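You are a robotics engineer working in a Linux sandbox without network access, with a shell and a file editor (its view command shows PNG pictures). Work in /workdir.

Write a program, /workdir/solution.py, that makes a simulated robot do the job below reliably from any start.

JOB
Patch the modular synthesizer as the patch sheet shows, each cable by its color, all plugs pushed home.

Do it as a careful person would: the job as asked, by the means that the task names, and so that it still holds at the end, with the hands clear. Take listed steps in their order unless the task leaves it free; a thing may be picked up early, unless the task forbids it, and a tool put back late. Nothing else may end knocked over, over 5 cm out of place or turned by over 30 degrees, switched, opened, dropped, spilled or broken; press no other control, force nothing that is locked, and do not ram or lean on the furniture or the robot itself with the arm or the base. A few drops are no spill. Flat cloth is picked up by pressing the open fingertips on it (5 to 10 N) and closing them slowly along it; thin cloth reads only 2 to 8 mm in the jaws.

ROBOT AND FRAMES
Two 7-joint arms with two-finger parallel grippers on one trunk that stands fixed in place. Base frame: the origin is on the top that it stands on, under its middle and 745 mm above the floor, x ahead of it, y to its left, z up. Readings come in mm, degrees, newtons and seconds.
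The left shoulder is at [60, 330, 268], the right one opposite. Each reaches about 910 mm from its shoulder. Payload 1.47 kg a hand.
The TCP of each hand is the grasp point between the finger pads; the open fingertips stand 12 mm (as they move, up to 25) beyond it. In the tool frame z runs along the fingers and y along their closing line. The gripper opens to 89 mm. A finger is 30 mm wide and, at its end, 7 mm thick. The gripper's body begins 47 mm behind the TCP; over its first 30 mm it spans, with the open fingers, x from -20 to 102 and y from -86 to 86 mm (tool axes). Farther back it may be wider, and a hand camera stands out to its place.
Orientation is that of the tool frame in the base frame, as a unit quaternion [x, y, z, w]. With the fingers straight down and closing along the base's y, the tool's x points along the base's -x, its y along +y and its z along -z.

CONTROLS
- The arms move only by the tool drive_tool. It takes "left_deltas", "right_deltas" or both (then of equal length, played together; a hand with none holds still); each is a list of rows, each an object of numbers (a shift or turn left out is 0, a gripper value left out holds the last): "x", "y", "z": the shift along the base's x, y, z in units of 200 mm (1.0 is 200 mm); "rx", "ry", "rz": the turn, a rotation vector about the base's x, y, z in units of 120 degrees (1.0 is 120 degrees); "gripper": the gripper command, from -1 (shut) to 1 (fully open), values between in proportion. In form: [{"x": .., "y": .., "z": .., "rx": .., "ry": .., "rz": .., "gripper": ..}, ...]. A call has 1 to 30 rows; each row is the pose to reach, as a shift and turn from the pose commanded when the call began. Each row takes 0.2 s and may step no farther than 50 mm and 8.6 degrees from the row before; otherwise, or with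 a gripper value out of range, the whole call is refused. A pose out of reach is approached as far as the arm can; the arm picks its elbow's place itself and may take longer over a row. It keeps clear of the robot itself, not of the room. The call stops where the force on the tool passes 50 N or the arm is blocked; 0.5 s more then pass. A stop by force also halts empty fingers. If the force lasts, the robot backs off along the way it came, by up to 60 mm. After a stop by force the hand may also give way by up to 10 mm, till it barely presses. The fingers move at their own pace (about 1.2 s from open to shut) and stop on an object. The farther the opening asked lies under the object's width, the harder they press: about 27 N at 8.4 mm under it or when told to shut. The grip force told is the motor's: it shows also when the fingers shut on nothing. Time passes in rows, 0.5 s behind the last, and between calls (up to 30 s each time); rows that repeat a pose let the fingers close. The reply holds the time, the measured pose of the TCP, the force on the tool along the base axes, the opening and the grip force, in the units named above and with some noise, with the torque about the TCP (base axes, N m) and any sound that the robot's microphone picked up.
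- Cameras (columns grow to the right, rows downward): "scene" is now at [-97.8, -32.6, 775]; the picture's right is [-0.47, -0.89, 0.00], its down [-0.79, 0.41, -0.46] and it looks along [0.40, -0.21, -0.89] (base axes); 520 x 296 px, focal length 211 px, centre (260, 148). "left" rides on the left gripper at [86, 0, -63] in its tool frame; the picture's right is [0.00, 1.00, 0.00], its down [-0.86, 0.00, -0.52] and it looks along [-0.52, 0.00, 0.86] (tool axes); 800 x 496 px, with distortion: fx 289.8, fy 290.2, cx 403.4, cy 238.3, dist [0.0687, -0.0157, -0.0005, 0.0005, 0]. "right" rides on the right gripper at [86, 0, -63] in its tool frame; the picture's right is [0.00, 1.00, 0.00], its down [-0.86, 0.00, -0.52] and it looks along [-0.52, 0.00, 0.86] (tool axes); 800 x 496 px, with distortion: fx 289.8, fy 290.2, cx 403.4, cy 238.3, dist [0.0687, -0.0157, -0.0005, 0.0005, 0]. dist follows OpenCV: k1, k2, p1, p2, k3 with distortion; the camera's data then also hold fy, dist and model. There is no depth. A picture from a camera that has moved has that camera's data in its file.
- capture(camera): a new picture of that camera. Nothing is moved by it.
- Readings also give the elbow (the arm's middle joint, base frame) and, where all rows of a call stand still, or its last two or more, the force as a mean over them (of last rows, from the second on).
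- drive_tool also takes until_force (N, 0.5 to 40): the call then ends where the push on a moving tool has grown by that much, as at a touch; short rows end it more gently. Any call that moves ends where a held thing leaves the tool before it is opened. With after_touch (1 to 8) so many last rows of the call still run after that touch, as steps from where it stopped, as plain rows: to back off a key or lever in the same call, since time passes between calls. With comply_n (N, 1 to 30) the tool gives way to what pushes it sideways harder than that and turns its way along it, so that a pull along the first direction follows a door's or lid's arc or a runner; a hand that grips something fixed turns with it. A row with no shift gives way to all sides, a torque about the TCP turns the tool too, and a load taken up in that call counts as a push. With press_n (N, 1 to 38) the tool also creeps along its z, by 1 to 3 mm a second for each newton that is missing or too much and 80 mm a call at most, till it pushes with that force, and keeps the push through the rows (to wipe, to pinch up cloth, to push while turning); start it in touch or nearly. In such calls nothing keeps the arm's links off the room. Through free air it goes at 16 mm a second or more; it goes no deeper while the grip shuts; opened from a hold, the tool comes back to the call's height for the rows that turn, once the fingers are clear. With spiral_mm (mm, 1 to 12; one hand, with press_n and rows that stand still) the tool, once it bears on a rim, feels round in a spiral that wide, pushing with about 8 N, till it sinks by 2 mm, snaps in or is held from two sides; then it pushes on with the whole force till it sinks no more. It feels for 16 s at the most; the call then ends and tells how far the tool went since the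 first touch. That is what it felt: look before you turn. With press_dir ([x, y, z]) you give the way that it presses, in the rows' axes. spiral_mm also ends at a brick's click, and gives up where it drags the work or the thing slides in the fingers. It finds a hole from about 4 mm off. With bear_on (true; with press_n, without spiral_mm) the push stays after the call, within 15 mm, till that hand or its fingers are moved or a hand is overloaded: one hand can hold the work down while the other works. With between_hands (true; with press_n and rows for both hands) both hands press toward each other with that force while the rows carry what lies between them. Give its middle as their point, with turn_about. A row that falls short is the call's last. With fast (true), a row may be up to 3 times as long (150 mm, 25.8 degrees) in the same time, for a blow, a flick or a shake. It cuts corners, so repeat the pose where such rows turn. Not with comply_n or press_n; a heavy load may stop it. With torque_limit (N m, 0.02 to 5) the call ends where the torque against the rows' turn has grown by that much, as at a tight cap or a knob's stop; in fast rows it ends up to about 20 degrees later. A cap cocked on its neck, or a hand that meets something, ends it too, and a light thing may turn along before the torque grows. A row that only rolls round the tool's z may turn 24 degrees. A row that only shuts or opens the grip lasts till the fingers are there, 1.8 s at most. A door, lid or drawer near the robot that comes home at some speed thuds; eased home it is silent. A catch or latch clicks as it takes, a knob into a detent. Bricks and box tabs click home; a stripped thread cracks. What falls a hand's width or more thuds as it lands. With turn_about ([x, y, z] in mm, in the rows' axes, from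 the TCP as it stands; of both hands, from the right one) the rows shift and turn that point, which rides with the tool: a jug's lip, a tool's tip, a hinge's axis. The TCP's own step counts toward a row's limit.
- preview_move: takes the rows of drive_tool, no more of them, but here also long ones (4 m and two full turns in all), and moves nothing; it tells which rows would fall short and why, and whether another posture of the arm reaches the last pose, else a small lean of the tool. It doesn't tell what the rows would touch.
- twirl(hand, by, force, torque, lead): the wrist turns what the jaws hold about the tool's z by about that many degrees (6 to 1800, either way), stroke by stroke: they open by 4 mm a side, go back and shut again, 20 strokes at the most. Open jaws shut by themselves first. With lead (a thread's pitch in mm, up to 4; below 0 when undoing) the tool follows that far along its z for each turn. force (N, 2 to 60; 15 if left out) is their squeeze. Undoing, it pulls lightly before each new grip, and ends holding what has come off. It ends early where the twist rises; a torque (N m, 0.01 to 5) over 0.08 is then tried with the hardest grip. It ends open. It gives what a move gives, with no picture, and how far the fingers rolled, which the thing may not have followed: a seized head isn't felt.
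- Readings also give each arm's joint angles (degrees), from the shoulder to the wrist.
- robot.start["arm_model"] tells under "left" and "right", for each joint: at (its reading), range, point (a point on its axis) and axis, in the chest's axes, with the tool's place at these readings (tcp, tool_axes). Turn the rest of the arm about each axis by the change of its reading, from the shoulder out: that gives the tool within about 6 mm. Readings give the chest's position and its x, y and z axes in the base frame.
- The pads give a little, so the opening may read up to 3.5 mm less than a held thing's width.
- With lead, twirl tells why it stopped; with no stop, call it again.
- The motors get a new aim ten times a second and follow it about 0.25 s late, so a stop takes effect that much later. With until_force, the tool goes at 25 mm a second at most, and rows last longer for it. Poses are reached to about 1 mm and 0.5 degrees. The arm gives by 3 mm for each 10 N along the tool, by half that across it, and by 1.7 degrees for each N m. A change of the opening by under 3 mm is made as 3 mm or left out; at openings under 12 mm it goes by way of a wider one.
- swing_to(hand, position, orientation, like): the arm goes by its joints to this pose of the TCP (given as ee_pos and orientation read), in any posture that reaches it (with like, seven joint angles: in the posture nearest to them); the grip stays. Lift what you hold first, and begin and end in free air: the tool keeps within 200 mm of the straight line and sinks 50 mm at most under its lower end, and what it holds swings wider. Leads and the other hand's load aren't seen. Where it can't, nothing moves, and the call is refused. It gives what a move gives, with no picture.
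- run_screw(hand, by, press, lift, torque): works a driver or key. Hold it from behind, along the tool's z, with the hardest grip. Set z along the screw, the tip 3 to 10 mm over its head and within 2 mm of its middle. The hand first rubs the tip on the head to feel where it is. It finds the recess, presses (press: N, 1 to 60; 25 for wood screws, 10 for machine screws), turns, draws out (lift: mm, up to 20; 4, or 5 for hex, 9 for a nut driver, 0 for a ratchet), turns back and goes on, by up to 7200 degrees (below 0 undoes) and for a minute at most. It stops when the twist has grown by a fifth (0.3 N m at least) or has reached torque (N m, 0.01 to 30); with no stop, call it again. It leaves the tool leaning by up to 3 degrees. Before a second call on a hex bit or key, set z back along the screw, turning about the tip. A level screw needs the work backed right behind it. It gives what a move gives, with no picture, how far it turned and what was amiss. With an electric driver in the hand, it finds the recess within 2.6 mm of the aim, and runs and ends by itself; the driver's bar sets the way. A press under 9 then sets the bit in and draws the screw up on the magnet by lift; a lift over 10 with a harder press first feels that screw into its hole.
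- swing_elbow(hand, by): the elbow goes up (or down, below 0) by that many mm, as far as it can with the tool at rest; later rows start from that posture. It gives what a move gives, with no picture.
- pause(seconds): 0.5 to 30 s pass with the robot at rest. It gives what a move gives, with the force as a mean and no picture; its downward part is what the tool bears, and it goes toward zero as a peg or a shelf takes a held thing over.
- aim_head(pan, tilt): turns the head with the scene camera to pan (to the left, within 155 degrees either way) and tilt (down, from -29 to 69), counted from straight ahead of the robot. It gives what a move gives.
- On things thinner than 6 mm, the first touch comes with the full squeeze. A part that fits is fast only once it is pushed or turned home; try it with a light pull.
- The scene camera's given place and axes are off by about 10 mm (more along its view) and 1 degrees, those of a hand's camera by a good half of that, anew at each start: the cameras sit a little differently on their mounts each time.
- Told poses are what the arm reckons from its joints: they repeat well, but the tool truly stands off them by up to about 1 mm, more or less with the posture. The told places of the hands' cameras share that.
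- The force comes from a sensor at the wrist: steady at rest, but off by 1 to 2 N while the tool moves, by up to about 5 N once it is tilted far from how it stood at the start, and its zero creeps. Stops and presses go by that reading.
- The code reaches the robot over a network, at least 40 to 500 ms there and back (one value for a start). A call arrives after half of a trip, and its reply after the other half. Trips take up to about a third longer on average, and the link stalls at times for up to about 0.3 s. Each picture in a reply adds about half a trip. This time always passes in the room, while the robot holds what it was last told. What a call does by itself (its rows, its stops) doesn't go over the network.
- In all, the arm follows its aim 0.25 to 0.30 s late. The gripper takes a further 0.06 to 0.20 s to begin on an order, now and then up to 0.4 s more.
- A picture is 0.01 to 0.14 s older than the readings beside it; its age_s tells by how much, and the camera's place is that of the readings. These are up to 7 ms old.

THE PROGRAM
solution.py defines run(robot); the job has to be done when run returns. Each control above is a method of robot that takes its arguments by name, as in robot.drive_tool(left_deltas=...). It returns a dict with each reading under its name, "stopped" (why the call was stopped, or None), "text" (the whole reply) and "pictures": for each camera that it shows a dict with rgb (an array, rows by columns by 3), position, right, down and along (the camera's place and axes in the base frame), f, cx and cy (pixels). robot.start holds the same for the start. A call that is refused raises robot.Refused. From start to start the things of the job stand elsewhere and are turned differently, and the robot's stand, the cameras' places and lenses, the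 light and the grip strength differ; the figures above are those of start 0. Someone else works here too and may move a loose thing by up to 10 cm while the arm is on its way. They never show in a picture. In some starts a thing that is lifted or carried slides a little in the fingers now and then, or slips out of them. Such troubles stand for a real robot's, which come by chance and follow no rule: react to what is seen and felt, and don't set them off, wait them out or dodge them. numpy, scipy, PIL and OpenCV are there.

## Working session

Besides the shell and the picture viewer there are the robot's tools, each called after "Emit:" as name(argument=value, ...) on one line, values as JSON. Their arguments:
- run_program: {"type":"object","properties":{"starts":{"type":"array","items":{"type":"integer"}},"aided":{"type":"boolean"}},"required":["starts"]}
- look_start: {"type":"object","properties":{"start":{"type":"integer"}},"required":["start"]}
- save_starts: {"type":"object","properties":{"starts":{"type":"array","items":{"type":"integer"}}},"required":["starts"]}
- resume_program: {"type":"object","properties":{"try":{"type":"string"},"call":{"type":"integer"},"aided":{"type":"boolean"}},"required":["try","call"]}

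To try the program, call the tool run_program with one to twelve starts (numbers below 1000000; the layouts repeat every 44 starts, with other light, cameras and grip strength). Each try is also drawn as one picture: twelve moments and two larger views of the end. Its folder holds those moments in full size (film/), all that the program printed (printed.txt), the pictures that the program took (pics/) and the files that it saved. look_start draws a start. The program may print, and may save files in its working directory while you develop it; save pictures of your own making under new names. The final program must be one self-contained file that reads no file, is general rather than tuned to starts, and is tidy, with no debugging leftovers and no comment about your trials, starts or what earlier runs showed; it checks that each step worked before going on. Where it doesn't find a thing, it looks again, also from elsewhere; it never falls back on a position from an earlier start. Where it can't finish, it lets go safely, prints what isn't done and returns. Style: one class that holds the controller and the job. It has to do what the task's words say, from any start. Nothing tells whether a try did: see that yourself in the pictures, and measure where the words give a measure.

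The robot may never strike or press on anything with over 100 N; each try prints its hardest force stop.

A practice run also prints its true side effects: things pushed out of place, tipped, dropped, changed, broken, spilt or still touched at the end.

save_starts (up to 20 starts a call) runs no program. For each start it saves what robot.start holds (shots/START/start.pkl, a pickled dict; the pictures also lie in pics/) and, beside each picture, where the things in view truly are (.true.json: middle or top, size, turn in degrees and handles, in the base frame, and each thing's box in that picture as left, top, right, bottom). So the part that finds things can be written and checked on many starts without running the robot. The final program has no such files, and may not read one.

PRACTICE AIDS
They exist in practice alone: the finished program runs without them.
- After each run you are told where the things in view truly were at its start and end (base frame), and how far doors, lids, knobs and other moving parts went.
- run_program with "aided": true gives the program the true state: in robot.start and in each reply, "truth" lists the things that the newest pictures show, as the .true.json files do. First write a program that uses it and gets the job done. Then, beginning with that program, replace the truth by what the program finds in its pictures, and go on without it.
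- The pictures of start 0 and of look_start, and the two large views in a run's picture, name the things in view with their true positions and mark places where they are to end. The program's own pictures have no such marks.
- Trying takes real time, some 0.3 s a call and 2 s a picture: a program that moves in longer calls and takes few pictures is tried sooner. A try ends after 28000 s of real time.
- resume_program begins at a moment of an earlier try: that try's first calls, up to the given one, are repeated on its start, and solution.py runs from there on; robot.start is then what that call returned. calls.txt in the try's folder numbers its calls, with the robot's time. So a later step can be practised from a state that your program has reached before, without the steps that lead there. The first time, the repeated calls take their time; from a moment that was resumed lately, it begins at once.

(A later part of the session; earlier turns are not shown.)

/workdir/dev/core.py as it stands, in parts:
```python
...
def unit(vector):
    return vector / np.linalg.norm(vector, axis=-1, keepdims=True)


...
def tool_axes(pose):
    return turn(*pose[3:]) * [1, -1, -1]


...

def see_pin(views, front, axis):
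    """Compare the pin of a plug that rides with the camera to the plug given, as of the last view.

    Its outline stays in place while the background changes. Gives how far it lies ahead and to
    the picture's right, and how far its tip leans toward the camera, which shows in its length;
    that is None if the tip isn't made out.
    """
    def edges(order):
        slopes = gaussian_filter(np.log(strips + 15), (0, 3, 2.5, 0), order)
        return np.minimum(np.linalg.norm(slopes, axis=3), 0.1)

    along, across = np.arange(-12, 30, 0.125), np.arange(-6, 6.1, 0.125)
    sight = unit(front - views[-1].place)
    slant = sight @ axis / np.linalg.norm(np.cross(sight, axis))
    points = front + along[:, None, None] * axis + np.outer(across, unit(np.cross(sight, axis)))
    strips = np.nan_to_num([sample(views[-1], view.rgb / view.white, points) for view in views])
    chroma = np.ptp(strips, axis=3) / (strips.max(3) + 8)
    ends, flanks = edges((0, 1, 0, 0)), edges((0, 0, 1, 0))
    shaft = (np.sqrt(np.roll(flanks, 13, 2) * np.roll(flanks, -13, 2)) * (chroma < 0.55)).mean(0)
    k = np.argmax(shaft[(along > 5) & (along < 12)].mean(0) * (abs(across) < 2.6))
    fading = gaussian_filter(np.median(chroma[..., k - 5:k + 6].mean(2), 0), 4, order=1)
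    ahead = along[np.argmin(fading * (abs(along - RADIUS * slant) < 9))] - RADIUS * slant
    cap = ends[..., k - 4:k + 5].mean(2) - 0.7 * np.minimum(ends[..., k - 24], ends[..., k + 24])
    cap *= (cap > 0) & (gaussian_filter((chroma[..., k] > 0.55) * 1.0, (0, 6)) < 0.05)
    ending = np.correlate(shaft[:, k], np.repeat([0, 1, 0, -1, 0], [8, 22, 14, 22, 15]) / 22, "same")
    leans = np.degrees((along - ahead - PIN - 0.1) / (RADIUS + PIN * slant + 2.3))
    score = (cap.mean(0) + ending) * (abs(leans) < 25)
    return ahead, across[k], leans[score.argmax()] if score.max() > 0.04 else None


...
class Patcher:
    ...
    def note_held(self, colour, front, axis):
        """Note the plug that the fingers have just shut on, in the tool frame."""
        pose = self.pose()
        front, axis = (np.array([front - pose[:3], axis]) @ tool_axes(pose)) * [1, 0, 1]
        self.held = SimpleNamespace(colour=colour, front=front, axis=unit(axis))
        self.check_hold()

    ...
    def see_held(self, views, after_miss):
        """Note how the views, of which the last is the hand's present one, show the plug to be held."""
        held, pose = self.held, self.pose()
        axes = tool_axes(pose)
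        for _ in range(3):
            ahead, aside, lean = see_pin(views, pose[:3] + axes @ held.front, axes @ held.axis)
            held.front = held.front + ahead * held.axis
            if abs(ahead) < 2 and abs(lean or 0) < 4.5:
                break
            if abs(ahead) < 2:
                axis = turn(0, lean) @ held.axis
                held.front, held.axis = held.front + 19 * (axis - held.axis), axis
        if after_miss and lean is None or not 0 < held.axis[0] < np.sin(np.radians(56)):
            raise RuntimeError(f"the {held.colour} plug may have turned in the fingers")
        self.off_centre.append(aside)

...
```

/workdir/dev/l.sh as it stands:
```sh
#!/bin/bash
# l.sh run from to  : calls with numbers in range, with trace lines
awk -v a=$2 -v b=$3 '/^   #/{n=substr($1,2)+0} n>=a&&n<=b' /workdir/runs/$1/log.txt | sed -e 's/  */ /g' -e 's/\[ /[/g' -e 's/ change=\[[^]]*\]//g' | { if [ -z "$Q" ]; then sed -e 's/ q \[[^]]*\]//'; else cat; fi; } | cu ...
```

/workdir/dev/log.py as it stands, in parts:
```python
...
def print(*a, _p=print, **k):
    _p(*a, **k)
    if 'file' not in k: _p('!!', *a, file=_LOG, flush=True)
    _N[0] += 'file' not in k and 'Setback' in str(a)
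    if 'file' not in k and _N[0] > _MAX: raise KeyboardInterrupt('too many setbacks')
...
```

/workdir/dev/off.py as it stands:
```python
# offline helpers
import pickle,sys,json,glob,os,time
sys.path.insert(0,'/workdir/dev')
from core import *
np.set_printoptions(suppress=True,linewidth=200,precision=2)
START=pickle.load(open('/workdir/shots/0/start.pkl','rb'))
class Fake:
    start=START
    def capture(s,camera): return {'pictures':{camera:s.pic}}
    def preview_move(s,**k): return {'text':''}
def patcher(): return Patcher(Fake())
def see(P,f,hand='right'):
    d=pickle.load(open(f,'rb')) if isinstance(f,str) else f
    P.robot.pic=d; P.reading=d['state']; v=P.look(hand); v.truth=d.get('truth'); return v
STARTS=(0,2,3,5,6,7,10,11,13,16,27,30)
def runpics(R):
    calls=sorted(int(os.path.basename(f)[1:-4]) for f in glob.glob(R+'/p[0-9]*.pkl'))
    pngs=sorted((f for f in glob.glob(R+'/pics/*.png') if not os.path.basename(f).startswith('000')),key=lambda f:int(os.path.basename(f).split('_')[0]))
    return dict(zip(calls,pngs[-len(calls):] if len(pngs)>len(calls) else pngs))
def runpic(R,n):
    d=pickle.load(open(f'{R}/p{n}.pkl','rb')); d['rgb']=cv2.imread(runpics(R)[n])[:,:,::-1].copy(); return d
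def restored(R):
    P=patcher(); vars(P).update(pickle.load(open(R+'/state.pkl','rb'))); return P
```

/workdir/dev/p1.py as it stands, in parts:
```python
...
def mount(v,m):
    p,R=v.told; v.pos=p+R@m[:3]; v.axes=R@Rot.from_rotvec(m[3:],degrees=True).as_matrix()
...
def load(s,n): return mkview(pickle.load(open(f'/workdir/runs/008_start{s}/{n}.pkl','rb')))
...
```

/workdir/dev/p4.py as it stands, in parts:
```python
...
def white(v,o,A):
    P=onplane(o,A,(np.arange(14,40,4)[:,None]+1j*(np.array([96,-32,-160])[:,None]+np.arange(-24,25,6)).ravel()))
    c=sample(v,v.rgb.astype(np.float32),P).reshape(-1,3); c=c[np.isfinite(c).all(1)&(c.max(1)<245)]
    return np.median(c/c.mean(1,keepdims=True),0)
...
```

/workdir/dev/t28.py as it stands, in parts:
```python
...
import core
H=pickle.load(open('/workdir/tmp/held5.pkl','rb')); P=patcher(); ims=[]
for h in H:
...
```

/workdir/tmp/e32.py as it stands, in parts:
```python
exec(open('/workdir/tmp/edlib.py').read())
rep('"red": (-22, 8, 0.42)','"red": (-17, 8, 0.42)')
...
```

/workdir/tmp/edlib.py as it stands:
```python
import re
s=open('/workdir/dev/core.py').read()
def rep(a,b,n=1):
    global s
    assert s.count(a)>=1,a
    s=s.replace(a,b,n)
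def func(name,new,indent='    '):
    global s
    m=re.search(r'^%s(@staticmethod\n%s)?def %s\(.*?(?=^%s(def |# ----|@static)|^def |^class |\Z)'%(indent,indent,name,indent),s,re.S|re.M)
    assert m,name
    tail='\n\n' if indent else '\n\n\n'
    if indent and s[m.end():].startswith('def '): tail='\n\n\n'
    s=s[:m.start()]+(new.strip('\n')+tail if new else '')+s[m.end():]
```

View /workdir/tmp/m.png

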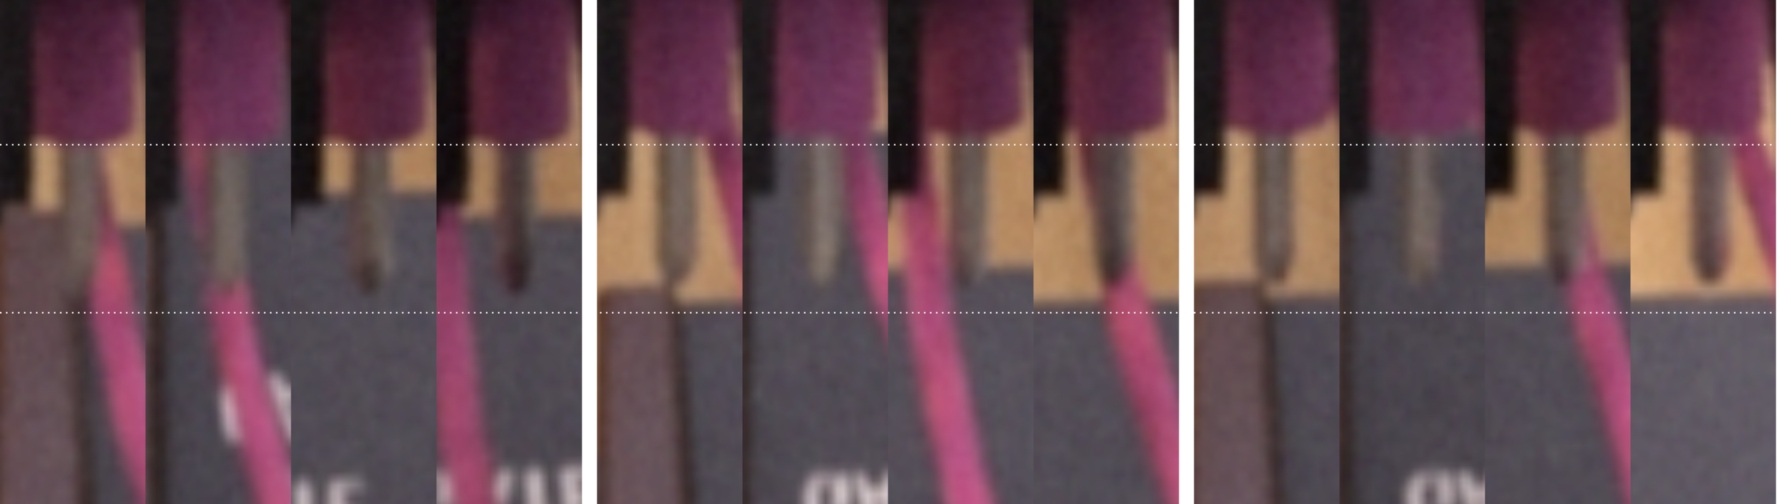

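```bash
cd /workdir; dev/l.sh 023_start22 425 547 | cut -c1-170 | grep -v PIC | grep -v "^ fit" | awk 'NR<200' | grep -v "r1 \[" ; echo; dev/l.sh 023_start22 756 770 | cut -c1-190
```

```text
 #427 t746 r3 [207.6 -2.9 65.6] [-176.7 -59.9 -0.4] F [1.3 -1.5 0.6] o 9.7 
 held {colour=pink front=[-4.5 -0. 37.7] axis=[0.5, -0.0, 0.866]}
> lay_out ([179. -38.3 14. ], {tip=-66.0+342.0j way=1.0+0.0j floor=9.00 jack=0 cost=2.00})
 #428 t765 r12 [230. -38.5 504.5] [-177.1 0.1 0.1] F [1.4 -1.2 0.6] o 9.7 {'until_force': 7} 
 #429 t770 r22 [227.5 49.5 505.1] [24.6 0.2 -0.1] F [1.6 -0.7 0.5] o 9.2 
 #430 t771 r3 [226.8 61.1 505. ] [3. -0.3 -0.1] F [0.8 -1.2 0.6] o 9.2 
 #431 t774 r9 [227.9 61.2 401.4] [2.9 0.1 0.1] F [1.5 -1. 0.9] o 9.2 
 #432 t779 r22 [369.8 7.4 202.6] [2.9 0.1 0.1] F [1.3 -0.8 0.6] o 9.2 
 #433 t780 r5 [373.4 -52.6 185.9] [2.4 -0.3 -0.1] F [1.4 -0.7 1. ] o 9.2 
> plug_in (0)
 #434 t783 r8 [270.5 -83.3 153.8] [2.9 18.5 0. ] F [2. -0.8 0.8] o 9.2 
 #438 t785 r2 [272.6 -111.5 134.4] [2.8 24.1 0.1] F [0.9 -1. 0.5] o 9.2 
< see_held {colour=pink front=[248.6 -104.6 92.8] axis=[0.002, -0.005, -1.0] quality=-0.29} raw lean 4 y -1.2
 truth [([250.0, -105.0, 103.0], 83.0, 4), ([190.0, 39.0, 14.0], 74.0, 90)]
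< aim [248.8 -104. 55.3]
< cover (0, 0)
> set_pin (0, [271.6 -104. 85.4 2.8 30. 0. ], 0)
 #442 t788 r3 [271.2 -104.9 104.2] [3.1 30.1 0.5] F [1.4 -1.2 0.3] o 9.2 
 #443 t791 r20 [271.7 -104.6 98.6] [3.2 30. 0.3] F [1.3 -1.8 2.1] o 9.2 {'until_force': 5.0} STOP 8 the force on the tool changed by as much as was asked; the commanded p
 #444 t801 r3 [276. -102.9 92.8] [3.4 30.7 -0.1] F [0.8 -0.8 1.6] o 9.7 {'press_n': 7, 'press_dir': [0, 0, -1], 'spiral_mm': 3.5} STOP 3 it sank and bears again, or is he
< set_pin True
 #451 t809 r4 [288.9 -102.3 144.7] [3.4 30.7 -0.1] F [1.1 -1.1 0.9] o 19.6 
> advance (pink)
 #452 t811 r8 [285.2 -20.3 184.3] [0.2 0.3 0. ] F [1.3 -1. 0.8] o 19.6 
 #455 t815 r4 [246.3 45.6 200.7] [0. -0.2 -0.2] F [1. -0.7 0.8] o 88.8 
 #457 t816 r4 [280.4 108.7 184.8] [-0.1 -0.2 0.2] F [1.4 -1. 1. ] o 88.8 
< pick_out ({colour=pink front=[179.3 41.2 14. ] axis=[-0.958, 0.285, -0.0] views=3 quality=0.9101817})
 truth [([246.0, -105.0, 76.0], 85.0, 6), ([189.0, 38.0, 14.0], 74.0, 90)]
> take ({colour=pink front=[179.3 41.2 14. ] axis=[-0.958, 0.285, -0.0] views=3 quality=0.9101817}, (30, 30, 0, False, 3.00))
 #461 t828 r22 [265.2 59.3 231. ] [141.2 0.1 -0. ] F [1.1 -1.1 1.1] o 31.5 
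 #462 t832 r14 [208. 33.5 69.9] [163.1 -60. 0.3] F [1.3 -1.5 0.5] o 31.5 
 #465 t835 r2 [208.6 33.6 46.4] [163.2 -59.9 0.1] F [1. -1.1 1. ] o 18.9 
 #466 t838 r11 [209.1 32.9 34.6] [163.9 -60. -0. ] F [1.9 -1.9 2. ] o 18.9 {'until_force': 3.0} STOP 11 the force on the tool changed by as much as was asked; the command
 #469 t841 r3 [208.9 32.9 65.8] [164. -60.1 -0.2] F [1.4 -1.2 0.8] o 9.7 
 held {colour=pink front=[-3.8 0. 37.4] axis=[0.502, 0.0, 0.865]}
> carry (8, 0)
 #470 t859 r13 [334.7 -227.9 249.3] [163.8 0. 0.2] F [1.3 -0.9 0.7] o 9.7 {'until_force': 7} 
 #471 t864 r22 [335.8 -228. 250.5] [3.3 0. -0.1] F [1.1 -1. 0.6] o 9.7 
 #472 t867 r11 [346. -355.2 165.1] [2.5 17.9 -0.1] F [1. -0.6 1. ] o 9.7 
> plug_in (8)
 #473 t868 r5 [283.5 -339.5 154.1] [2.5 17.9 -0.1] F [1.3 -0.8 0.7] o 9.7 
 #477 t871 r2 [283.9 -367.8 133.5] [2.8 23.8 -0.1] F [1.3 -0.7 0.8] o 9.7 
< see_held {colour=pink front=[261.4 -360.5 93.4] axis=[0.002, 0.003, -1.0] quality=0.10} raw lean 3 y -1.0
 truth [([262.0, -361.0, 104.0], -101.0, 1)]
< aim [261.4 -359.3 55.3]
< cover (0, 0)
> set_pin (8, [283.5 -359.2 85.8 2.8 30.1 0. ], 0)
 #481 t874 r3 [283.9 -359.4 103.1] [2.9 29.9 0.2] F [0.6 -1.3 0.5] o 9.7 
 #482 t877 r18 [282.8 -359.4 93.6] [2.1 30.3 -0.3] F [1.3 -1.4 -2.5] o 9.7 {'until_force': 5.0} STOP 11 the force on the tool changed by as much as was asked; the command
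< set_pin True
> push_home (8)
 #488 t883 r4 [273.4 -357.9 113.4] [2.9 27.9 0.1] F [1.1 -1.3 0.7] o 19.1 {'until_force': 6} 
 #502 t898 r4 [283.4 -357.1 153.1] [2.9 27.8 0.2] F [1.3 -0.9 1.3] o 18.9 
< is_seated True
 truth [([262.0, -360.0, 65.0], -101.0, 1)]
> advance (pink)
> push_home (0)
 #506 t903 r9 [281.6 -101.3 159. ] [2.8 28.2 0. ] F [1. -1.2 1. ] o 23.9 
 #507 t905 r5 [283.2 -102.4 112.8] [2.8 27.9 -0.1] F [0.9 -1. 1. ] o 23.9 {'until_force': 6} 
 #508 t907 r4 [261.8 -103.9 114.1] [2.8 27.7 -0.3] F [1.8 -1.7 1.8] o 23.9 {'until_force': 6} 
> note_empty (0)
!! Setback: there is no plug in CLOCK GATE.
> release ()
 #511 t911 r2 [260.8 -103.3 185.6] [2.5 27.8 0.3] F [0.8 -1. 1. ] o 19.6 
> advance (pink)
 #512 t913 r6 [284.9 -20.3 185.2] [0.1 0.1 0. ] F [0.9 -0.8 1.6] o 19.6 
 #515 t916 r4 [247.4 44.2 199.6] [-0.1 0.1 -0.2] F [1.1 -1.2 1.5] o 88.3 
 #517 t918 r4 [279.8 109.8 185.8] [0.1 -0.1 0.1] F [1.3 -0.8 1.4] o 88.3 
 #518 t921 r0 [279.9 109.8 185.6] [-0. -0.2 0.1] F [0.8 -1.2 1.8] o 88.3 {'hand': 'right', 'position': [279.8, 109.8, 185.8], 'orientation': [1.0, 0.001, 0.001, -0.001], 
< pick_out ({colour=pink front=[247.2 -103.7 67.9] axis=[0.306, 0.28, -0.91] views=3 quality=0.85837984})
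 truth [([244.0, -107.0, 76.0], 48.0, 12)]
> take ({colour=pink front=[247.2 -103.7 67.9] axis=[0.306, 0.28, -0.91] views=3 quality=0.85837984}, (30, 30, 0, False, 3.00))
 #522 t930 r9 [250.6 -101.5 137.5] [42.5 5.9 0.2] F [1. -0.7 1.6] o 31.5 
 #525 t933 r3 [251.8 -102.3 114. ] [33.1 5.1 -0. ] F [1.4 -1.1 4.1] o 18.9 
 #526 t934 r11 [251.4 -101.6 112.5] [33.2 5.2 -0. ] F [1.4 -0.9 3.1] o 18.9 {'until_force': 3.0} STOP 4 the force on the tool changed by as much as was asked; the command
!! Setback: something lies beside the pink plug.
> release ()
 #528 t936 r2 [250.8 -102.2 184.8] [33.2 5.1 0.1] F [1. -0.6 1.2] o 18.9 
> advance (pink)
 #529 t938 r7 [285.8 -19.6 184.4] [0.1 0.1 -0.2] F [0.7 -0.9 1.6] o 18.9 
 #532 t942 r4 [246.2 45.1 200.6] [0.1 -0.2 0.1] F [0.7 -0.3 1.7] o 88.8 
 #534 t944 r4 [280.3 109.4 184.7] [0.1 0. -0.1] F [1.3 -0.6 1.7] o 88.8 
< pick_out ()
 truth [([248.0, -108.0, 76.0], 32.0, 8)]
 #536 t950 r4 [281.4 56.1 185.3] [0. -0.1 0. ] F [1.1 -0.9 1.7] o 88.8 
 #538 t951 r4 [249.3 -7.6 199.8] [0. -0.1 0. ] F [1.4 -0.4 1.7] o 88.8 
 #540 t953 r4 [287.3 -73.1 185.3] [-0.2 0.3 0.1] F [0.8 -0.8 2.2] o 88.8 
< pick_out ()
 truth [([248.0, -108.0, 76.0], 32.0, 8), ([261.0, -360.0, 65.0], -102.0, 0)]
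 #542 t958 r5 [282.4 27.8 184.5] [0.3 -0.1 -0.3] F [1.2 -1. 1.5] o 88.8 
 #544 t960 r4 [245.1 91.4 200.1] [-0.1 0. 0.2] F [1. -0.7 1.5] o 88.8 
 #546 t962 r4 [281. 156.7 185.3] [-0.2 0.2 -0.2] F [0.8 -1.3 1.8] o 88.8 
< pick_out ()
 truth [([248.0, -108.0, 76.0], 32.0, 8)]
> move_aside (pink, (), 8)

 #756 t1354 r1 [275.6 -390.8 105.8] [3.2 28.2 0.1] F [0.7 -1.1 1.6] o 18.9 
 #757 t1356 r4 [286. -388.9 156. ] [3.2 28.1 0.1] F [0.9 -0.7 1.2] o 18.9 
 #758 t1357 r1 [288.8 -390. 149.9] [2.4 35.1 0. ] F [1.1 -1.2 1.4] o 18.9 
 #759 PIC 151 right
 fit {colour=green front=[263.2 -390.8 55.6] axis=[-0.0, -0.004, -1.0] views=1 quality=0.9530546}
< is_seated True
 truth [([221.0, -442.0, 71.0], 55.0, 1), ([263.0, -392.0, 65.0], 151.0, 1)]
> advance (green)
> push_home (14)
 #760 t1358 r1 [288.8 -390. 149.8] [2.5 34.9 -0.1] F [1. -1.2 1. ] o 23.9 
 #761 t1360 r5 [254.2 -449. 158.1] [-12.3 28.2 -0.2] F [1. -1.2 1.4] o 23.9 
 #762 t1363 r5 [254.7 -449.3 119.5] [-12. 27.9 0.5] F [-0.1 -1.4 3.6] o 23.9 {'until_force': 6} STOP 5 the force on the tool changed by as much as was asked; the commanded pose now lies on t
!! Setback: the right hand didn't get there (stopped in row 5 (right hand): the force on the tool changed by as much as was asked; the commanded pose now lies on the row's line, as far along
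> release ()
 #763 t1364 r1 [254.7 -449.3 119.6] [-11.8 27.9 0.5] F [0.7 -1.1 2.2] o 18.9 
 #764 t1365 r2 [254.8 -449.4 184.7] [-12.1 27.7 -0.1] F [1. -0.9 1.3] o 18.9 
> advance (green)
> push_home (14)
 #765 t1366 r1 [254.9 -449.4 184.5] [-12.1 27.8 -0.2] F [0.9 -1.1 1.4] o 23.9 
 #766 t1368 r5 [252.1 -456.3 158.3] [-27.1 28.4 -0.1] F [1.4 -1.4 1.4] o 23.9 
 #767 t1370 r5 [251.2 -456.9 113.4] [-27. 27.9 -0.2] F [0.8 -1.1 1.7] o 23.9 {'until_force': 6} 
 #768 t1372 r4 [232.3 -447.5 113.4] [-27.4 27.7 -0.1] F [1.2 -0.9 1.2] o 23.9 {'until_force': 6} 
 #769 t1373 r1 [232.2 -447.5 113.3] [-27.4 27.7 -0.1] F [0.9 -1.1 1.2] o 5.5 
 #770 t1374 r1 [232.5 -447.7 113.2] [-27.5 28.1 -0.1] F [0.1 -0.3 7.3] o 5.5 
```

```bash
cd /workdir && cat > tmp/e33.py <<'EOF'
exec(open('/workdir/tmp/edlib.py').read())
rep('''def see_pin(views, front, axis):''','''def see_pin(views, front, axis, earlier):''')
rep('''    that is None if the tip isn't made out.
    """''','''    that is None if the tip isn't made out. Sideways it is sought near where earlier pins lay.
    """''')
rep('''    k = np.argmax(shaft[(along > 5) & (along < 12)].mean(0) * (abs(across) < 2.6))
''','''    likely = np.exp(-((across - np.median(earlier)) / 3) ** 2) if earlier else 1
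    k = np.argmax(shaft[(along > 5) & (along < 12)].mean(0) * likely * (abs(across) < 2.9))
''')
rep('''        self.held = SimpleNamespace(colour=colour, front=front, axis=unit(axis))
''','''        self.held = SimpleNamespace(colour=colour, front=front, axis=unit(axis), as_taken=(front, unit(axis)))
''')
rep('''        axes = tool_axes(pose)
        for _ in range(3):
            ahead, aside, lean = see_pin(views, pose[:3] + axes @ held.front, axes @ held.axis)
''','''        axes = tool_axes(pose)
        held.front, held.axis = held.as_taken
        for _ in range(3):
            ahead, aside, lean = see_pin(views, pose[:3] + axes @ held.front, axes @ held.axis, self.off_centre)
''')
open('/workdir/dev/core.py','w').write(s)
EOF
python3 tmp/e33.py; cd dev; cat > t21.py <<'EOF'
from off import *
import itertools, core
H=pickle.load(open('/workdir/tmp/held5.pkl','rb')); P=patcher(); R=[]; last=None; Y={}
for h in H:
    if h['R']!=last: P.off_centre=[]; last=h['R']
    P.mount['right']=h['mount']; P.white['right']=h['white']; vs=[see(P,d) for d in h['ds']]
    pose=P.pose(); A=tool_axes(pose); a0=unit(h['held'][1])
    P.held=SimpleNamespace(colour=h['colour'],as_taken=(h['held'][0],a0)); unseen=''
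    try: P.see_held(vs,True); Y.setdefault(last,[]).append(P.off_centre[-1])
    except RuntimeError as e: unseen='UNSEEN'
    f=pose[:3]+A@P.held.front; a=A@P.held.axis; e=f-11*a-np.array(h['T'][0]); lean=np.degrees(np.arcsin(P.held.axis[0])-np.arcsin(a0[0]))
    if h['lean']<10: R.append((e@a,lean))
    if unseen or abs(abs(lean)-h['lean'])>4.5 or abs(e@a+0.7)>1.5 or h['lean']>8: print(h['R'],h['n'],h['colour'][:3],'true',h['lean'],f'lean {lean:.0f} along {e@a:.1f}',unseen)
print(np.mean(R,0),np.std(R,0))
for k,v in Y.items(): print(k[-7:],np.percentile(v,[0,50,100]),end='; ')
EOF
python3 t21.py;  awk 'length>110{print FILENAME":"NR": "length}' core.py
```

```text
018_start6 107 blu true 20 lean -20 along 0.2 UNSEEN
018_start6 119 blu true 21 lean -20 along -0.3 
020_start11 349 yel true 36 lean 0 along -3.3 UNSEEN
020_start11 363 yel true 37 lean 0 along -2.9 UNSEEN
020_start11 377 yel true 43 lean 0 along -4.1 UNSEEN
020_start13 350 yel true 1 lean 0 along 0.9 
021_start21 435 pin true 1 lean 0 along -1.0 UNSEEN
[-0.74  0.42] [0.54 1.55]
_start1 [-0.25  0.12  1.  ]; _start4 [-1.38 -0.88 -0.5 ]; _start6 [-2.88 -2.    0.25]; _start7 [-2.88 -1.25 -0.88]; start10 [1.   1.62 2.25]; start11 [-2.38 -1.38 -0.88]; start13 [-2.   -1.38 -0.75]; start15 [0.88 1.25 1.88]; start16 [-1.88 -1.31 -0.75]; start17 [1.38 2.   2.12]; start18 [-1.88 -1.12  0.12]; start19 [-0.38  0.25  0.75]; start20 [1.25 1.69 2.12]; start21 [0.12 1.   1.5 ]; start16 [-1.75 -1.25 -0.88]; start22 [-2.88 -1.12 -0.75]; start23 [1.   1.25 1.88]; start24 [0.12 0.5  1.  ]; start25 [-2.5  -1.62 -1.  ]; start26 [0.88 1.56 2.12]; core.py:990: 112
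```

```bash
cd /workdir && cat > tmp/e34.py <<'EOF'
exec(open('/workdir/tmp/edlib.py').read())
rep('''            ahead, aside, lean = see_pin(views, pose[:3] + axes @ held.front, axes @ held.axis, self.off_centre)
''','''            ahead, aside, lean = see_pin(views, pose[:3] + axes @ held.front, axes @ held.axis,
                                         self.off_centre)
''')
open('/workdir/dev/core.py','w').write(s)
EOF
python3 tmp/e34.py; awk 'length>110{print FILENAME":"NR": "length}' dev/core.py; cp dev/core.py dev/core_v10.py; cat dev/core.py dev/log.py > solution.py; python3 -c "import solution"; rm -f log.txt
```

```text
(no output)
```

Emit:
run_program(starts=[27,28,29,30,31,24], aided=true)

```text
start 27: the program ran to its end; ended at 1393 s after 781 calls; force stops 0; side effects: none; picture: runs/024_start27/film.png
truly, at the start (base frame, mm): red synth cable middle [292.0, 31.0, 11.0]; red synth plug middle [182.0, 42.0, 14.0], turned -87.0 degrees; red synth plug middle [183.0, 8.0, 14.0], turned -87.0 degrees; yellow synth cable middle [322.0, -561.0, 11.0]; yellow synth plug middle [212.0, -549.0, 14.0], turned -87.0 degrees; yellow synth plug middle [213.0, -583.0, 14.0], turned -87.0 degrees; green synth cable middle [288.0, 98.0, 11.0]; green synth plug middle [178.0, 110.0, 14.0], turned -87.0 degrees; green synth plug middle [180.0, 76.0, 14.0], turned -87.0 degrees; blue synth cable middle [325.0, -629.0, 11.0]; blue synth plug middle [215.0, -617.0, 14.0], turned -87.0 degrees; blue synth plug middle [217.0, -651.0, 14.0], turned -87.0 degrees; pink synth cable middle [295.0, -38.0, 11.0]; pink synth plug middle [185.0, -26.0, 14.0], turned -87.0 degrees; patch sheet middle [561.0, -177.0, 133.0], turned -89.0 degrees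; synth kit board middle [286.0, -267.0, 5.0], turned -87.0 degrees
truly, at the end (base frame, mm): red synth cable middle [287.0, -312.0, 82.0]; red synth plug middle [254.0, -286.0, 65.0], turned 113.0 degrees; red synth plug middle [256.0, -318.0, 65.0], turned 109.0 degrees; yellow synth cable middle [265.0, -382.0, 76.0]; yellow synth plug middle [258.0, -350.0, 65.0], turned -68.0 degrees; yellow synth plug middle [262.0, -446.0, 65.0], turned 113.0 degrees; green synth cable middle [253.0, -426.0, 77.0]; green synth plug middle [261.0, -414.0, 65.0], turned -62.0 degrees; green synth plug middle [219.0, -464.0, 65.0], turned 74.0 degrees; blue synth cable middle [213.0, -265.0, 81.0]; blue synth plug middle [213.0, -336.0, 65.0], turned -79.0 degrees; blue synth plug middle [250.0, -190.0, 65.0], turned 99.0 degrees; pink synth cable middle [243.0, -258.0, 104.0]; pink synth plug middle [259.0, -382.0, 65.0], turned -63.0 degrees; pink synth plug middle [246.0, -126.0, 65.0], turned 85.0 degrees; synth kit board middle [286.0, -267.0, 5.0], turned -87.0 degrees
truly, parts that move: piano eighth octave c key slides from 0 (shut) to 10 (open) mm: -0 at the start, -0 to -0 on the way, -0 at the end; piano seventh octave b key slides from 0 (shut) to 10 (open) mm: -0 at the start, -0 to -0 on the way, -0 at the end; piano seventh octave a key slides from 0 (shut) to 10 (open) mm: -0 at the start, -0 to -0 on the way, -0 at the end; piano seventh octave g key slides from 0 (shut) to 10 (open) mm: -0 at the start, -0 to -0 on the way, -0 at the end; piano seventh octave f key slides from 0 (shut) to 10 (open) mm: -0 at the start, -0 to -0 on the way, -0 at the end
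Setback: the pin doesn't find CLOCK GATE.
Setback: the pink plug may have turned in the fingers.
All cables are patched and pushed home.

start 28: the program ran to its end; ended at 1116 s after 677 calls; force stops 0; side effects: none; picture: runs/024_start28/film.png
truly, at the start (base frame, mm): red synth cable middle [313.0, 25.0, 11.0]; yellow synth cable middle [310.0, -567.0, 11.0]; yellow synth plug middle [200.0, -550.0, 14.0], turned -90.0 degrees; yellow synth plug middle [200.0, -584.0, 14.0], turned -90.0 degrees; green synth cable middle [313.0, 93.0, 11.0]; blue synth cable middle [309.0, -635.0, 11.0]; blue synth plug middle [200.0, -618.0, 14.0], turned -90.0 degrees; blue synth plug middle [200.0, -652.0, 14.0], turned -90.0 degrees; pink synth cable middle [312.0, -43.0, 11.0]; patch sheet middle [561.0, -130.0, 133.0], turned -90.0 degrees; synth kit board middle [291.0, -272.0, 5.0], turned -90.0 degrees
truly, at the end (base frame, mm): red synth cable middle [266.0, -281.0, 85.0]; red synth plug middle [258.0, -289.0, 65.0], turned -89.0 degrees; red synth plug middle [257.0, -321.0, 65.0], turned 87.0 degrees; yellow synth cable middle [258.0, -409.0, 76.0]; yellow synth plug middle [257.0, -353.0, 65.0], turned -62.0 degrees; yellow synth plug middle [257.0, -449.0, 65.0], turned 85.0 degrees; green synth cable middle [250.0, -429.0, 78.0]; green synth plug middle [257.0, -417.0, 65.0], turned -64.0 degrees; green synth plug middle [212.0, -464.0, 65.0], turned 50.0 degrees; blue synth cable middle [249.0, -269.0, 81.0]; blue synth plug middle [258.0, -193.0, 65.0], turned 80.0 degrees; blue synth plug middle [213.0, -337.0, 65.0], turned 77.0 degrees; pink synth cable middle [246.0, -248.0, 97.0]; pink synth plug middle [258.0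, -129.0, 65.0], turned 75.0 degrees; pink synth plug middle [257.0, -385.0, 65.0], turned -107.0 degrees; patch sheet middle [561.0, -130.0, 133.0], turned -90.0 degrees
truly, parts that move: piano eighth octave c key slides from 0 (shut) to 10 (open) mm: -0 at the start, -0 to -0 on the way, -0 at the end; piano seventh octave b key slides from 0 (shut) to 10 (open) mm: -0 at the start, -0 to -0 on the way, -0 at the end; piano seventh octave a key slides from 0 (shut) to 10 (open) mm: -0 at the start, -0 to -0 on the way, -0 at the end; piano seventh octave g key slides from 0 (shut) to 10 (open) mm: -0 at the start, -0 to -0 on the way, -0 at the end; piano seventh octave a sharp key slides from 0 (shut) to 10 (open) mm: -0 at the start, -0 to -0 on the way, -0 at the end; piano seventh octave g sharp key slides from 0 (shut) to 10 (open) mm: -0 at the start, -0 to -0 on the way, -0 at the end; piano seventh octave f key slides from 0 (shut) to 10 (open) mm: -0 at the start, -0 to -0 on the way, -0 at the end; piano seventh octave e key slides from 0 (shut) to 10 (open) mm: -0 at the start, -0 to -0 on the way, -0 at the end
Setback: the plug in CLOCK GATE isn't home.
All cables are patched and pushed home.

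start 29: the program ran to its end; ended at 1063 s after 632 calls; force stops 0; side effects: none; picture: runs/024_start29/film.png
truly, at the start (base frame, mm): red synth cable middle [291.0, 38.0, 11.0]; yellow synth cable middle [297.0, -554.0, 11.0]; yellow synth plug middle [187.0, -538.0, 14.0], turned -89.0 degrees; yellow synth plug middle [188.0, -572.0, 14.0], turned -89.0 degrees; green synth cable middle [290.0, 106.0, 11.0]; blue synth cable middle [297.0, -622.0, 11.0]; blue synth plug middle [188.0, -606.0, 14.0], turned -89.0 degrees; blue synth plug middle [188.0, -640.0, 14.0], turned -89.0 degrees; pink synth cable middle [291.0, -30.0, 11.0]; patch sheet middle [567.0, -261.0, 133.0], turned -95.0 degrees
truly, at the end (base frame, mm): red synth cable middle [265.0, -307.0, 84.0]; red synth plug middle [241.0, -277.0, 65.0], turned 104.0 degrees; red synth plug middle [241.0, -309.0, 65.0], turned 112.0 degrees; yellow synth cable middle [250.0, -392.0, 87.0]; yellow synth plug middle [241.0, -341.0, 65.0], turned -61.0 degrees; green synth cable middle [218.0, -422.0, 80.0]; green synth plug middle [198.0, -454.0, 65.0], turned 114.0 degrees; green synth plug middle [242.0, -405.0, 65.0], turned 138.0 degrees; blue synth cable middle [197.0, -256.0, 82.0]; blue synth plug middle [197.0, -326.0, 65.0], turned -77.0 degrees; blue synth plug middle [239.0, -181.0, 65.0], turned 101.0 degrees; pink synth cable middle [229.0, -234.0, 96.0]; pink synth plug middle [239.0, -117.0, 65.0], turned 102.0 degrees; pink synth plug middle [241.0, -373.0, 65.0], turned -102.0 degrees; synth kit board middle [273.0, -260.0, 5.0], turned -89.0 degrees; modular synthesizer middle [249.0, -293.0, 38.0], turned -89.0 degrees
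truly, parts that move: piano eighth octave c key slides from 0 (shut) to 10 (open) mm: -0 at the start, -0 to -0 on the way, -0 at the end; piano seventh octave b key slides from 0 (shut) to 10 (open) mm: -0 at the start, -0 to -0 on the way, -0 at the end; piano seventh octave a key slides from 0 (shut) to 10 (open) mm: -0 at the start, -0 to -0 on the way, -0 at the end; piano seventh octave g key slides from 0 (shut) to 10 (open) mm: -0 at the start, -0 to -0 on the way, -0 at the end; piano seventh octave a sharp key slides from 0 (shut) to 10 (open) mm: -0 at the start, -0 to -0 on the way, -0 at the end; piano seventh octave g sharp key slides from 0 (shut) to 10 (open) mm: -0 at the start, -0 to -0 on the way, -0 at the end; piano seventh octave f key slides from 0 (shut) to 10 (open) mm: -0 at the start, -0 to -0 on the way, -0 at the end; piano seventh octave e key slides from 0 (shut) to 10 (open) mm: -0 at the start, -0 to -0 on the way, -0 at the end
All cables are patched and pushed home.

start 30: the program ran to its end; ended at 1268 s after 780 calls; force stops 0; side effects: none; picture: runs/024_start30/film.png
truly, at the start (base frame, mm): red synth cable middle [293.0, 41.0, 11.0]; yellow synth cable middle [312.0, -551.0, 11.0]; yellow synth plug middle [203.0, -537.0, 14.0], turned -88.0 degrees; yellow synth plug middle [204.0, -571.0, 14.0], turned -88.0 degrees; green synth cable middle [290.0, 109.0, 11.0]; blue synth cable middle [314.0, -619.0, 11.0]; blue synth plug middle [205.0, -605.0, 14.0], turned -88.0 degrees; blue synth plug middle [206.0, -639.0, 14.0], turned -88.0 degrees; pink synth cable middle [295.0, -27.0, 11.0]; patch sheet middle [565.0, -226.0, 133.0], turned -94.0 degrees; synth kit board middle [282.0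, -257.0, 5.0], turned -88.0 degrees; modular synthesizer middle [258.0, -290.0, 38.0], turned -88.0 degrees; yellow band t-shirt middle [312.0, 308.0, 35.0], its own corners (two of the hem, then the upper outer ends) [[354.0, 334.0, 1.0], [314.0, 297.0, 1.0], [199.0, 335.0, 1.0], [282.0, 344.0, 1.0]], the middle of its top edge [280.0, 329.0, 59.0], 16% lying open
truly, at the end (base frame, mm): red synth cable middle [271.0, -298.0, 86.0]; red synth plug middle [250.0, -275.0, 65.0], turned 100.0 degrees; red synth plug middle [251.0, -307.0, 65.0], turned 110.0 degrees; yellow synth cable middle [271.0, -392.0, 78.0]; yellow synth plug middle [252.0, -339.0, 65.0], turned -55.0 degrees; green synth cable middle [248.0, -437.0, 77.0]; green synth plug middle [254.0, -403.0, 65.0], turned -60.0 degrees; green synth plug middle [212.0, -452.0, 65.0], turned 71.0 degrees; blue synth cable middle [240.0, -255.0, 82.0]; blue synth plug middle [246.0, -179.0, 65.0], turned 81.0 degrees; blue synth plug middle [207.0, -325.0, 65.0], turned 99.0 degrees; pink synth cable middle [246.0, -235.0, 89.0]; pink synth plug middle [244.0, -115.0, 65.0], turned 98.0 degrees; pink synth plug middle [253.0, -371.0, 65.0], turned -119.0 degrees; synth kit board middle [282.0, -257.0, 5.0], turned -88.0 degrees; modular synthesizer middle [258.0, -291.0, 38.0], turned -88.0 degrees
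truly, parts that move: piano eighth octave c key slides from 0 (shut) to 10 (open) mm: -0 at the start, -0 to -0 on the way, -0 at the end; piano seventh octave b key slides from 0 (shut) to 10 (open) mm: -0 at the start, -0 to -0 on the way, -0 at the end; piano seventh octave a key slides from 0 (shut) to 10 (open) mm: -0 at the start, -0 to -0 on the way, -0 at the end; piano seventh octave g key slides from 0 (shut) to 10 (open) mm: -0 at the start, -0 to -0 on the way, -0 at the end; piano seventh octave g sharp key slides from 0 (shut) to 10 (open) mm: -0 at the start, -0 to -0 on the way, -0 at the end; piano seventh octave f key slides from 0 (shut) to 10 (open) mm: -0 at the start, -0 to -0 on the way, -0 at the end; piano seventh octave f sharp key slides from 0 (shut) to 10 (open) mm: -0 at the start, -0 to -0 on the way, -0 at the end; piano seventh octave e key slides from 0 (shut) to 10 (open) mm: -0 at the start, -0 to -0 on the way, -0 at the end
Setback: the plug in FILTER IN isn't home.
Setback: the plug in FILTER IN isn't home.
Setback: the plug in FILTER IN isn't home.
Setback: the plug in AMPLIFIER LEVEL isn't home.
All cables are patched and pushed home.

start 31: the program ran to its end; ended at 1219 s after 652 calls; force stops 0; side effects: none; picture: runs/024_start31/film.png
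truly, at the start (base frame, mm): red synth cable middle [322.0, 65.0, 11.0]; red synth plug middle [214.0, 87.0, 14.0], turned -92.0 degrees; yellow synth cable middle [298.0, -526.0, 11.0]; yellow synth plug middle [190.0, -505.0, 14.0], turned -92.0 degrees; yellow synth plug middle [188.0, -539.0, 14.0], turned -92.0 degrees; green synth cable middle [324.0, 133.0, 11.0]; green synth plug middle [216.0, 155.0, 14.0], turned -92.0 degrees; green synth plug middle [215.0, 121.0, 14.0], turned -92.0 degrees; blue synth cable middle [295.0, -594.0, 11.0]; blue synth plug middle [187.0, -573.0, 14.0], turned -92.0 degrees; blue synth plug middle [185.0, -607.0, 14.0], turned -92.0 degrees; pink synth cable middle [319.0, -3.0, 11.0]; patch sheet middle [573.0, -79.0, 133.0], turned -89.0 degrees; synth kit board middle [290.0, -231.0, 5.0], turned -92.0 degrees; modular synthesizer middle [263.0, -263.0, 38.0], turned -92.0 degrees
truly, at the end (base frame, mm): red synth cable middle [283.0, -273.0, 81.0]; red synth plug middle [256.0, -247.0, 65.0], turned 104.0 degrees; red synth plug middle [255.0, -279.0, 65.0], turned 108.0 degrees; yellow synth cable middle [253.0, -357.0, 76.0]; yellow synth plug middle [254.0, -310.0, 65.0], turned -68.0 degrees; yellow synth plug middle [250.0, -406.0, 65.0], turned 102.0 degrees; green synth cable middle [244.0, -392.0, 73.0]; green synth plug middle [251.0, -374.0, 65.0], turned -50.0 degrees; green synth plug middle [205.0, -421.0, 65.0], turned 65.0 degrees; blue synth cable middle [250.0, -201.0, 81.0]; blue synth plug middle [210.0, -293.0, 65.0], turned -100.0 degrees; blue synth plug middle [260.0, -151.0, 65.0], turned 89.0 degrees; pink synth cable middle [241.0, -210.0, 93.0]; pink synth plug middle [263.0, -87.0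, 65.0], turned 94.0 degrees; pink synth plug middle [252.0, -342.0, 65.0], turned -124.0 degrees; patch sheet middle [573.0, -79.0, 133.0], turned -89.0 degrees
truly, parts that move: piano eighth octave c key slides from 0 (shut) to 10 (open) mm: -0 at the start, -0 to -0 on the way, -0 at the end; piano seventh octave b key slides from 0 (shut) to 10 (open) mm: -0 at the start, -0 to -0 on the way, -0 at the end; piano seventh octave a key slides from 0 (shut) to 10 (open) mm: -0 at the start, -0 to -0 on the way, -0 at the end; piano seventh octave a sharp key slides from 0 (shut) to 10 (open) mm: -0 at the start, -0 to -0 on the way, -0 at the end; piano seventh octave g key slides from 0 (shut) to 10 (open) mm: -0 at the start, -0 to -0 on the way, -0 at the end; piano seventh octave f key slides from 0 (shut) to 10 (open) mm: -0 at the start, -0 to -0 on the way, -0 at the end; piano seventh octave g sharp key slides from 0 (shut) to 10 (open) mm: -0 at the start, -0 to -0 on the way, -0 at the end
All cables are patched and pushed home.

start 24: the program ran to its end; ended at 1183 s after 651 calls; force stops 0; side effects: none; picture: runs/024_start24/film.png
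truly, at the start (base frame, mm): red synth cable middle [319.0, 36.0, 11.0]; yellow synth cable middle [309.0, -557.0, 11.0]; yellow synth plug middle [200.0, -538.0, 14.0], turned -91.0 degrees; yellow synth plug middle [199.0, -571.0, 14.0], turned -91.0 degrees; green synth cable middle [320.0, 103.0, 11.0]; blue synth cable middle [307.0, -625.0, 11.0]; blue synth plug middle [198.0, -606.0, 14.0], turned -91.0 degrees; blue synth plug middle [198.0, -640.0, 14.0], turned -91.0 degrees; pink synth cable middle [318.0, -33.0, 11.0]; patch sheet middle [580.0, -170.0, 133.0], turned -90.0 degrees; synth kit board middle [294.0, -261.0, 5.0], turned -91.0 degrees; modular synthesizer middle [268.0, -294.0, 38.0], turned -91.0 degrees
truly, at the end (base frame, mm): red synth cable middle [247.0, -260.0, 86.0]; red synth plug middle [260.0, -278.0, 65.0], turned 92.0 degrees; red synth plug middle [260.0, -310.0, 65.0], turned 72.0 degrees; yellow synth cable middle [261.0, -386.0, 80.0]; yellow synth plug middle [259.0, -342.0, 65.0], turned -82.0 degrees; yellow synth plug middle [257.0, -438.0, 65.0], turned 105.0 degrees; green synth cable middle [246.0, -422.0, 74.0]; green synth plug middle [258.0, -406.0, 65.0], turned -76.0 degrees; green synth plug middle [213.0, -453.0, 65.0], turned 68.0 degrees; blue synth cable middle [242.0, -274.0, 81.0]; blue synth plug middle [215.0, -325.0, 65.0], turned 99.0 degrees; blue synth plug middle [262.0, -182.0, 65.0], turned -91.0 degrees; pink synth cable middle [251.0, -235.0, 95.0]; pink synth plug middle [263.0, -118.0, 65.0], turned 76.0 degrees; pink synth plug middle [258.0, -374.0, 65.0], turned -104.0 degrees; synth kit board middle [294.0, -261.0, 5.0], turned -91.0 degrees
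truly, parts that move: piano eighth octave c key slides from 0 (shut) to 10 (open) mm: -0 at the start, -0 to -0 on the way, -0 at the end; piano seventh octave b key slides from 0 (shut) to 10 (open) mm: -0 at the start, -0 to -0 on the way, -0 at the end; piano seventh octave a key slides from 0 (shut) to 10 (open) mm: -0 at the start, -0 to -0 on the way, -0 at the end; piano seventh octave g key slides from 0 (shut) to 10 (open) mm: -0 at the start, -0 to -0 on the way, -0 at the end; piano seventh octave a sharp key slides from 0 (shut) to 10 (open) mm: -0 at the start, -0 to -0 on the way, -0 at the end; piano seventh octave g sharp key slides from 0 (shut) to 10 (open) mm: -0 at the start, -0 to -0 on the way, -0 at the end; piano seventh octave f key slides from 0 (shut) to 10 (open) mm: -0 at the start, -0 to -0 on the way, -0 at the end; piano seventh octave e key slides from 0 (shut) to 10 (open) mm: -0 at the start, -0 to -0 on the way, -0 at the end
All cables are patched and pushed home.
```

```bash
cd /workdir; python3 dev/sum.py 024 | cut -c1-700; python3 dev/st.py 024 | awk '/==|False|seat/ || /w[0-4]\./ || /w5\.[0-4]/' | cut -c1-150
```

```text
024_start24 t1183 B30 j13 L1,0 B30 j2 L-0,-1 R30 j5 L1,1 R30s j6 Y30 j10 L2,1 Y30 j7 L1,1 R L2,1 P30 j0 L99,99 P30 j8 G30 j14 L1,1 G30 j9 L4,3
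     snaps [15, 13, 19, 22, 18, 16, 10, 20, 19, 20] spirals [18, 12, 9, 17]
024_start27 t1392 B30 j2 B30 j13 R30 j5 R30 j6 L99 Y30 j10 Y30 j7 P30 j0 L1,1 miss#419 L16,0 miss#435 L-9,-10,1 miss#450 L1,1 miss#465 [#466 the pin doesn't find CLOCK GATE.] P40s j0 L99,14,99 miss#517 [#526 the pink plug may have turned in the fingers.] P30 j0 P40 j8 G30 j14 G40-s j9
     snaps [15, 13, 8, 17, 23, 10, 22, 21, 17, 10] spirals [5, 6, 4, 5, 5, 5, 15, 17, 10, 17, 18, 9, 5]
024_start28 t1116 B30 j13 B30 j2 R30 j6 R30 j5 Y30 j10 Y40 j7 R P30 j0 P30 j8 R [#527 the plug in CLOCK GATE isn't home.] G30 j14 G40-s j9
     snaps [20, 14, 7, 26, 20, 18, 15, 19, 16, 16] spirals [8, 13, 18]
024_start29 t1062 B30 j2 L-0,-1 B30 j13 L1,0 R30 j5 L1,1 R30 j6 L1,0 Y30 j10 L1,0 Y30 j7 L1,0 P30 j0 L-0,-1 P30 j8 G30 j14 L0,-0 G48 j9 L-2,-3
     snaps [22, 19, 14, 16, 9, 9, 11, 26, 20, 13] spirals [10, 10, 10, 13, 10]
024_start30 t1267 B30 j13 B30 j2 R30 j5 R30 j6 [#246 the plug in FILTER IN isn't home.] [#275 the plug in FILTER IN isn't home.] DRAW#277 j6 [#323 the plug in FILTER IN isn't home.] Y30 j10 Y30 j7 R P30 j0 P40 j8 G30 j14 G30 j9 [#745 the plug in AMPLIFIER LEVEL isn't home.]
     snaps [14, 12, 13, 21, 16, 23, 23, 19, 11] spirals [9, 3, 3, 10]
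024_start31 t1219 B30 j2 B30s j13 R30 j5 R30 j6 Y30 j10 Y30 j7 R R P30 j0 P40 j8 G30 j14 G30-s j9
     snaps [20, 7, 11, 17, 9, 21, 12, 17, 22, 13] spirals [4, 4, 11, 3, 12, 5, 4, 6, 5, 14]
== 024_start24
     seat 57.4 0.58 65.0 True
== 024_start27
#413 pin 0 30 q-0.1 T1 L1,1 y 0.1 [ 0.6 -0.8  5.2] 15s w0.1 False
#429 pin 0 30 q0.5 T37 L16,0 y 0.6 [-1.9  1.   7.6] 17s w-0.1 False
#445 pin 0 30 q0.6 T58 L-9,-10,1 y -0.5 [3.3 0.9 0. ] 4s w0.1 False
#460 pin 0 30 q0.1 T58 L1,1 y -0.4 [0.7 0.4 4.9] 3s w-0.8 False
#511 pin 0 40 q0.5 T2 L99,14,99 y 0.8 [ 2.  -3.1 -1.5] 10s w-0.2 False
     seat 53.3 0.86 65.0 True
== 024_start28
     seat 49.1 0.78 65.0 True
     seat 53.0 0.76 65.0 True
== 024_start29
     seat 52.1 0.48 65.0 True
== 024_start30
     seat 57.4 0.85 68.0 False
     seat 57.7 0.85 68.0 False
     seat 56.4 0.70 68.0 False
     seat 56.1 0.91 65.0 True
     seat 56.2 0.77 65.0 False
     seat 56.2 0.77 65.0 True
== 024_start31
     seat 52.5 0.82 65.0 True
```

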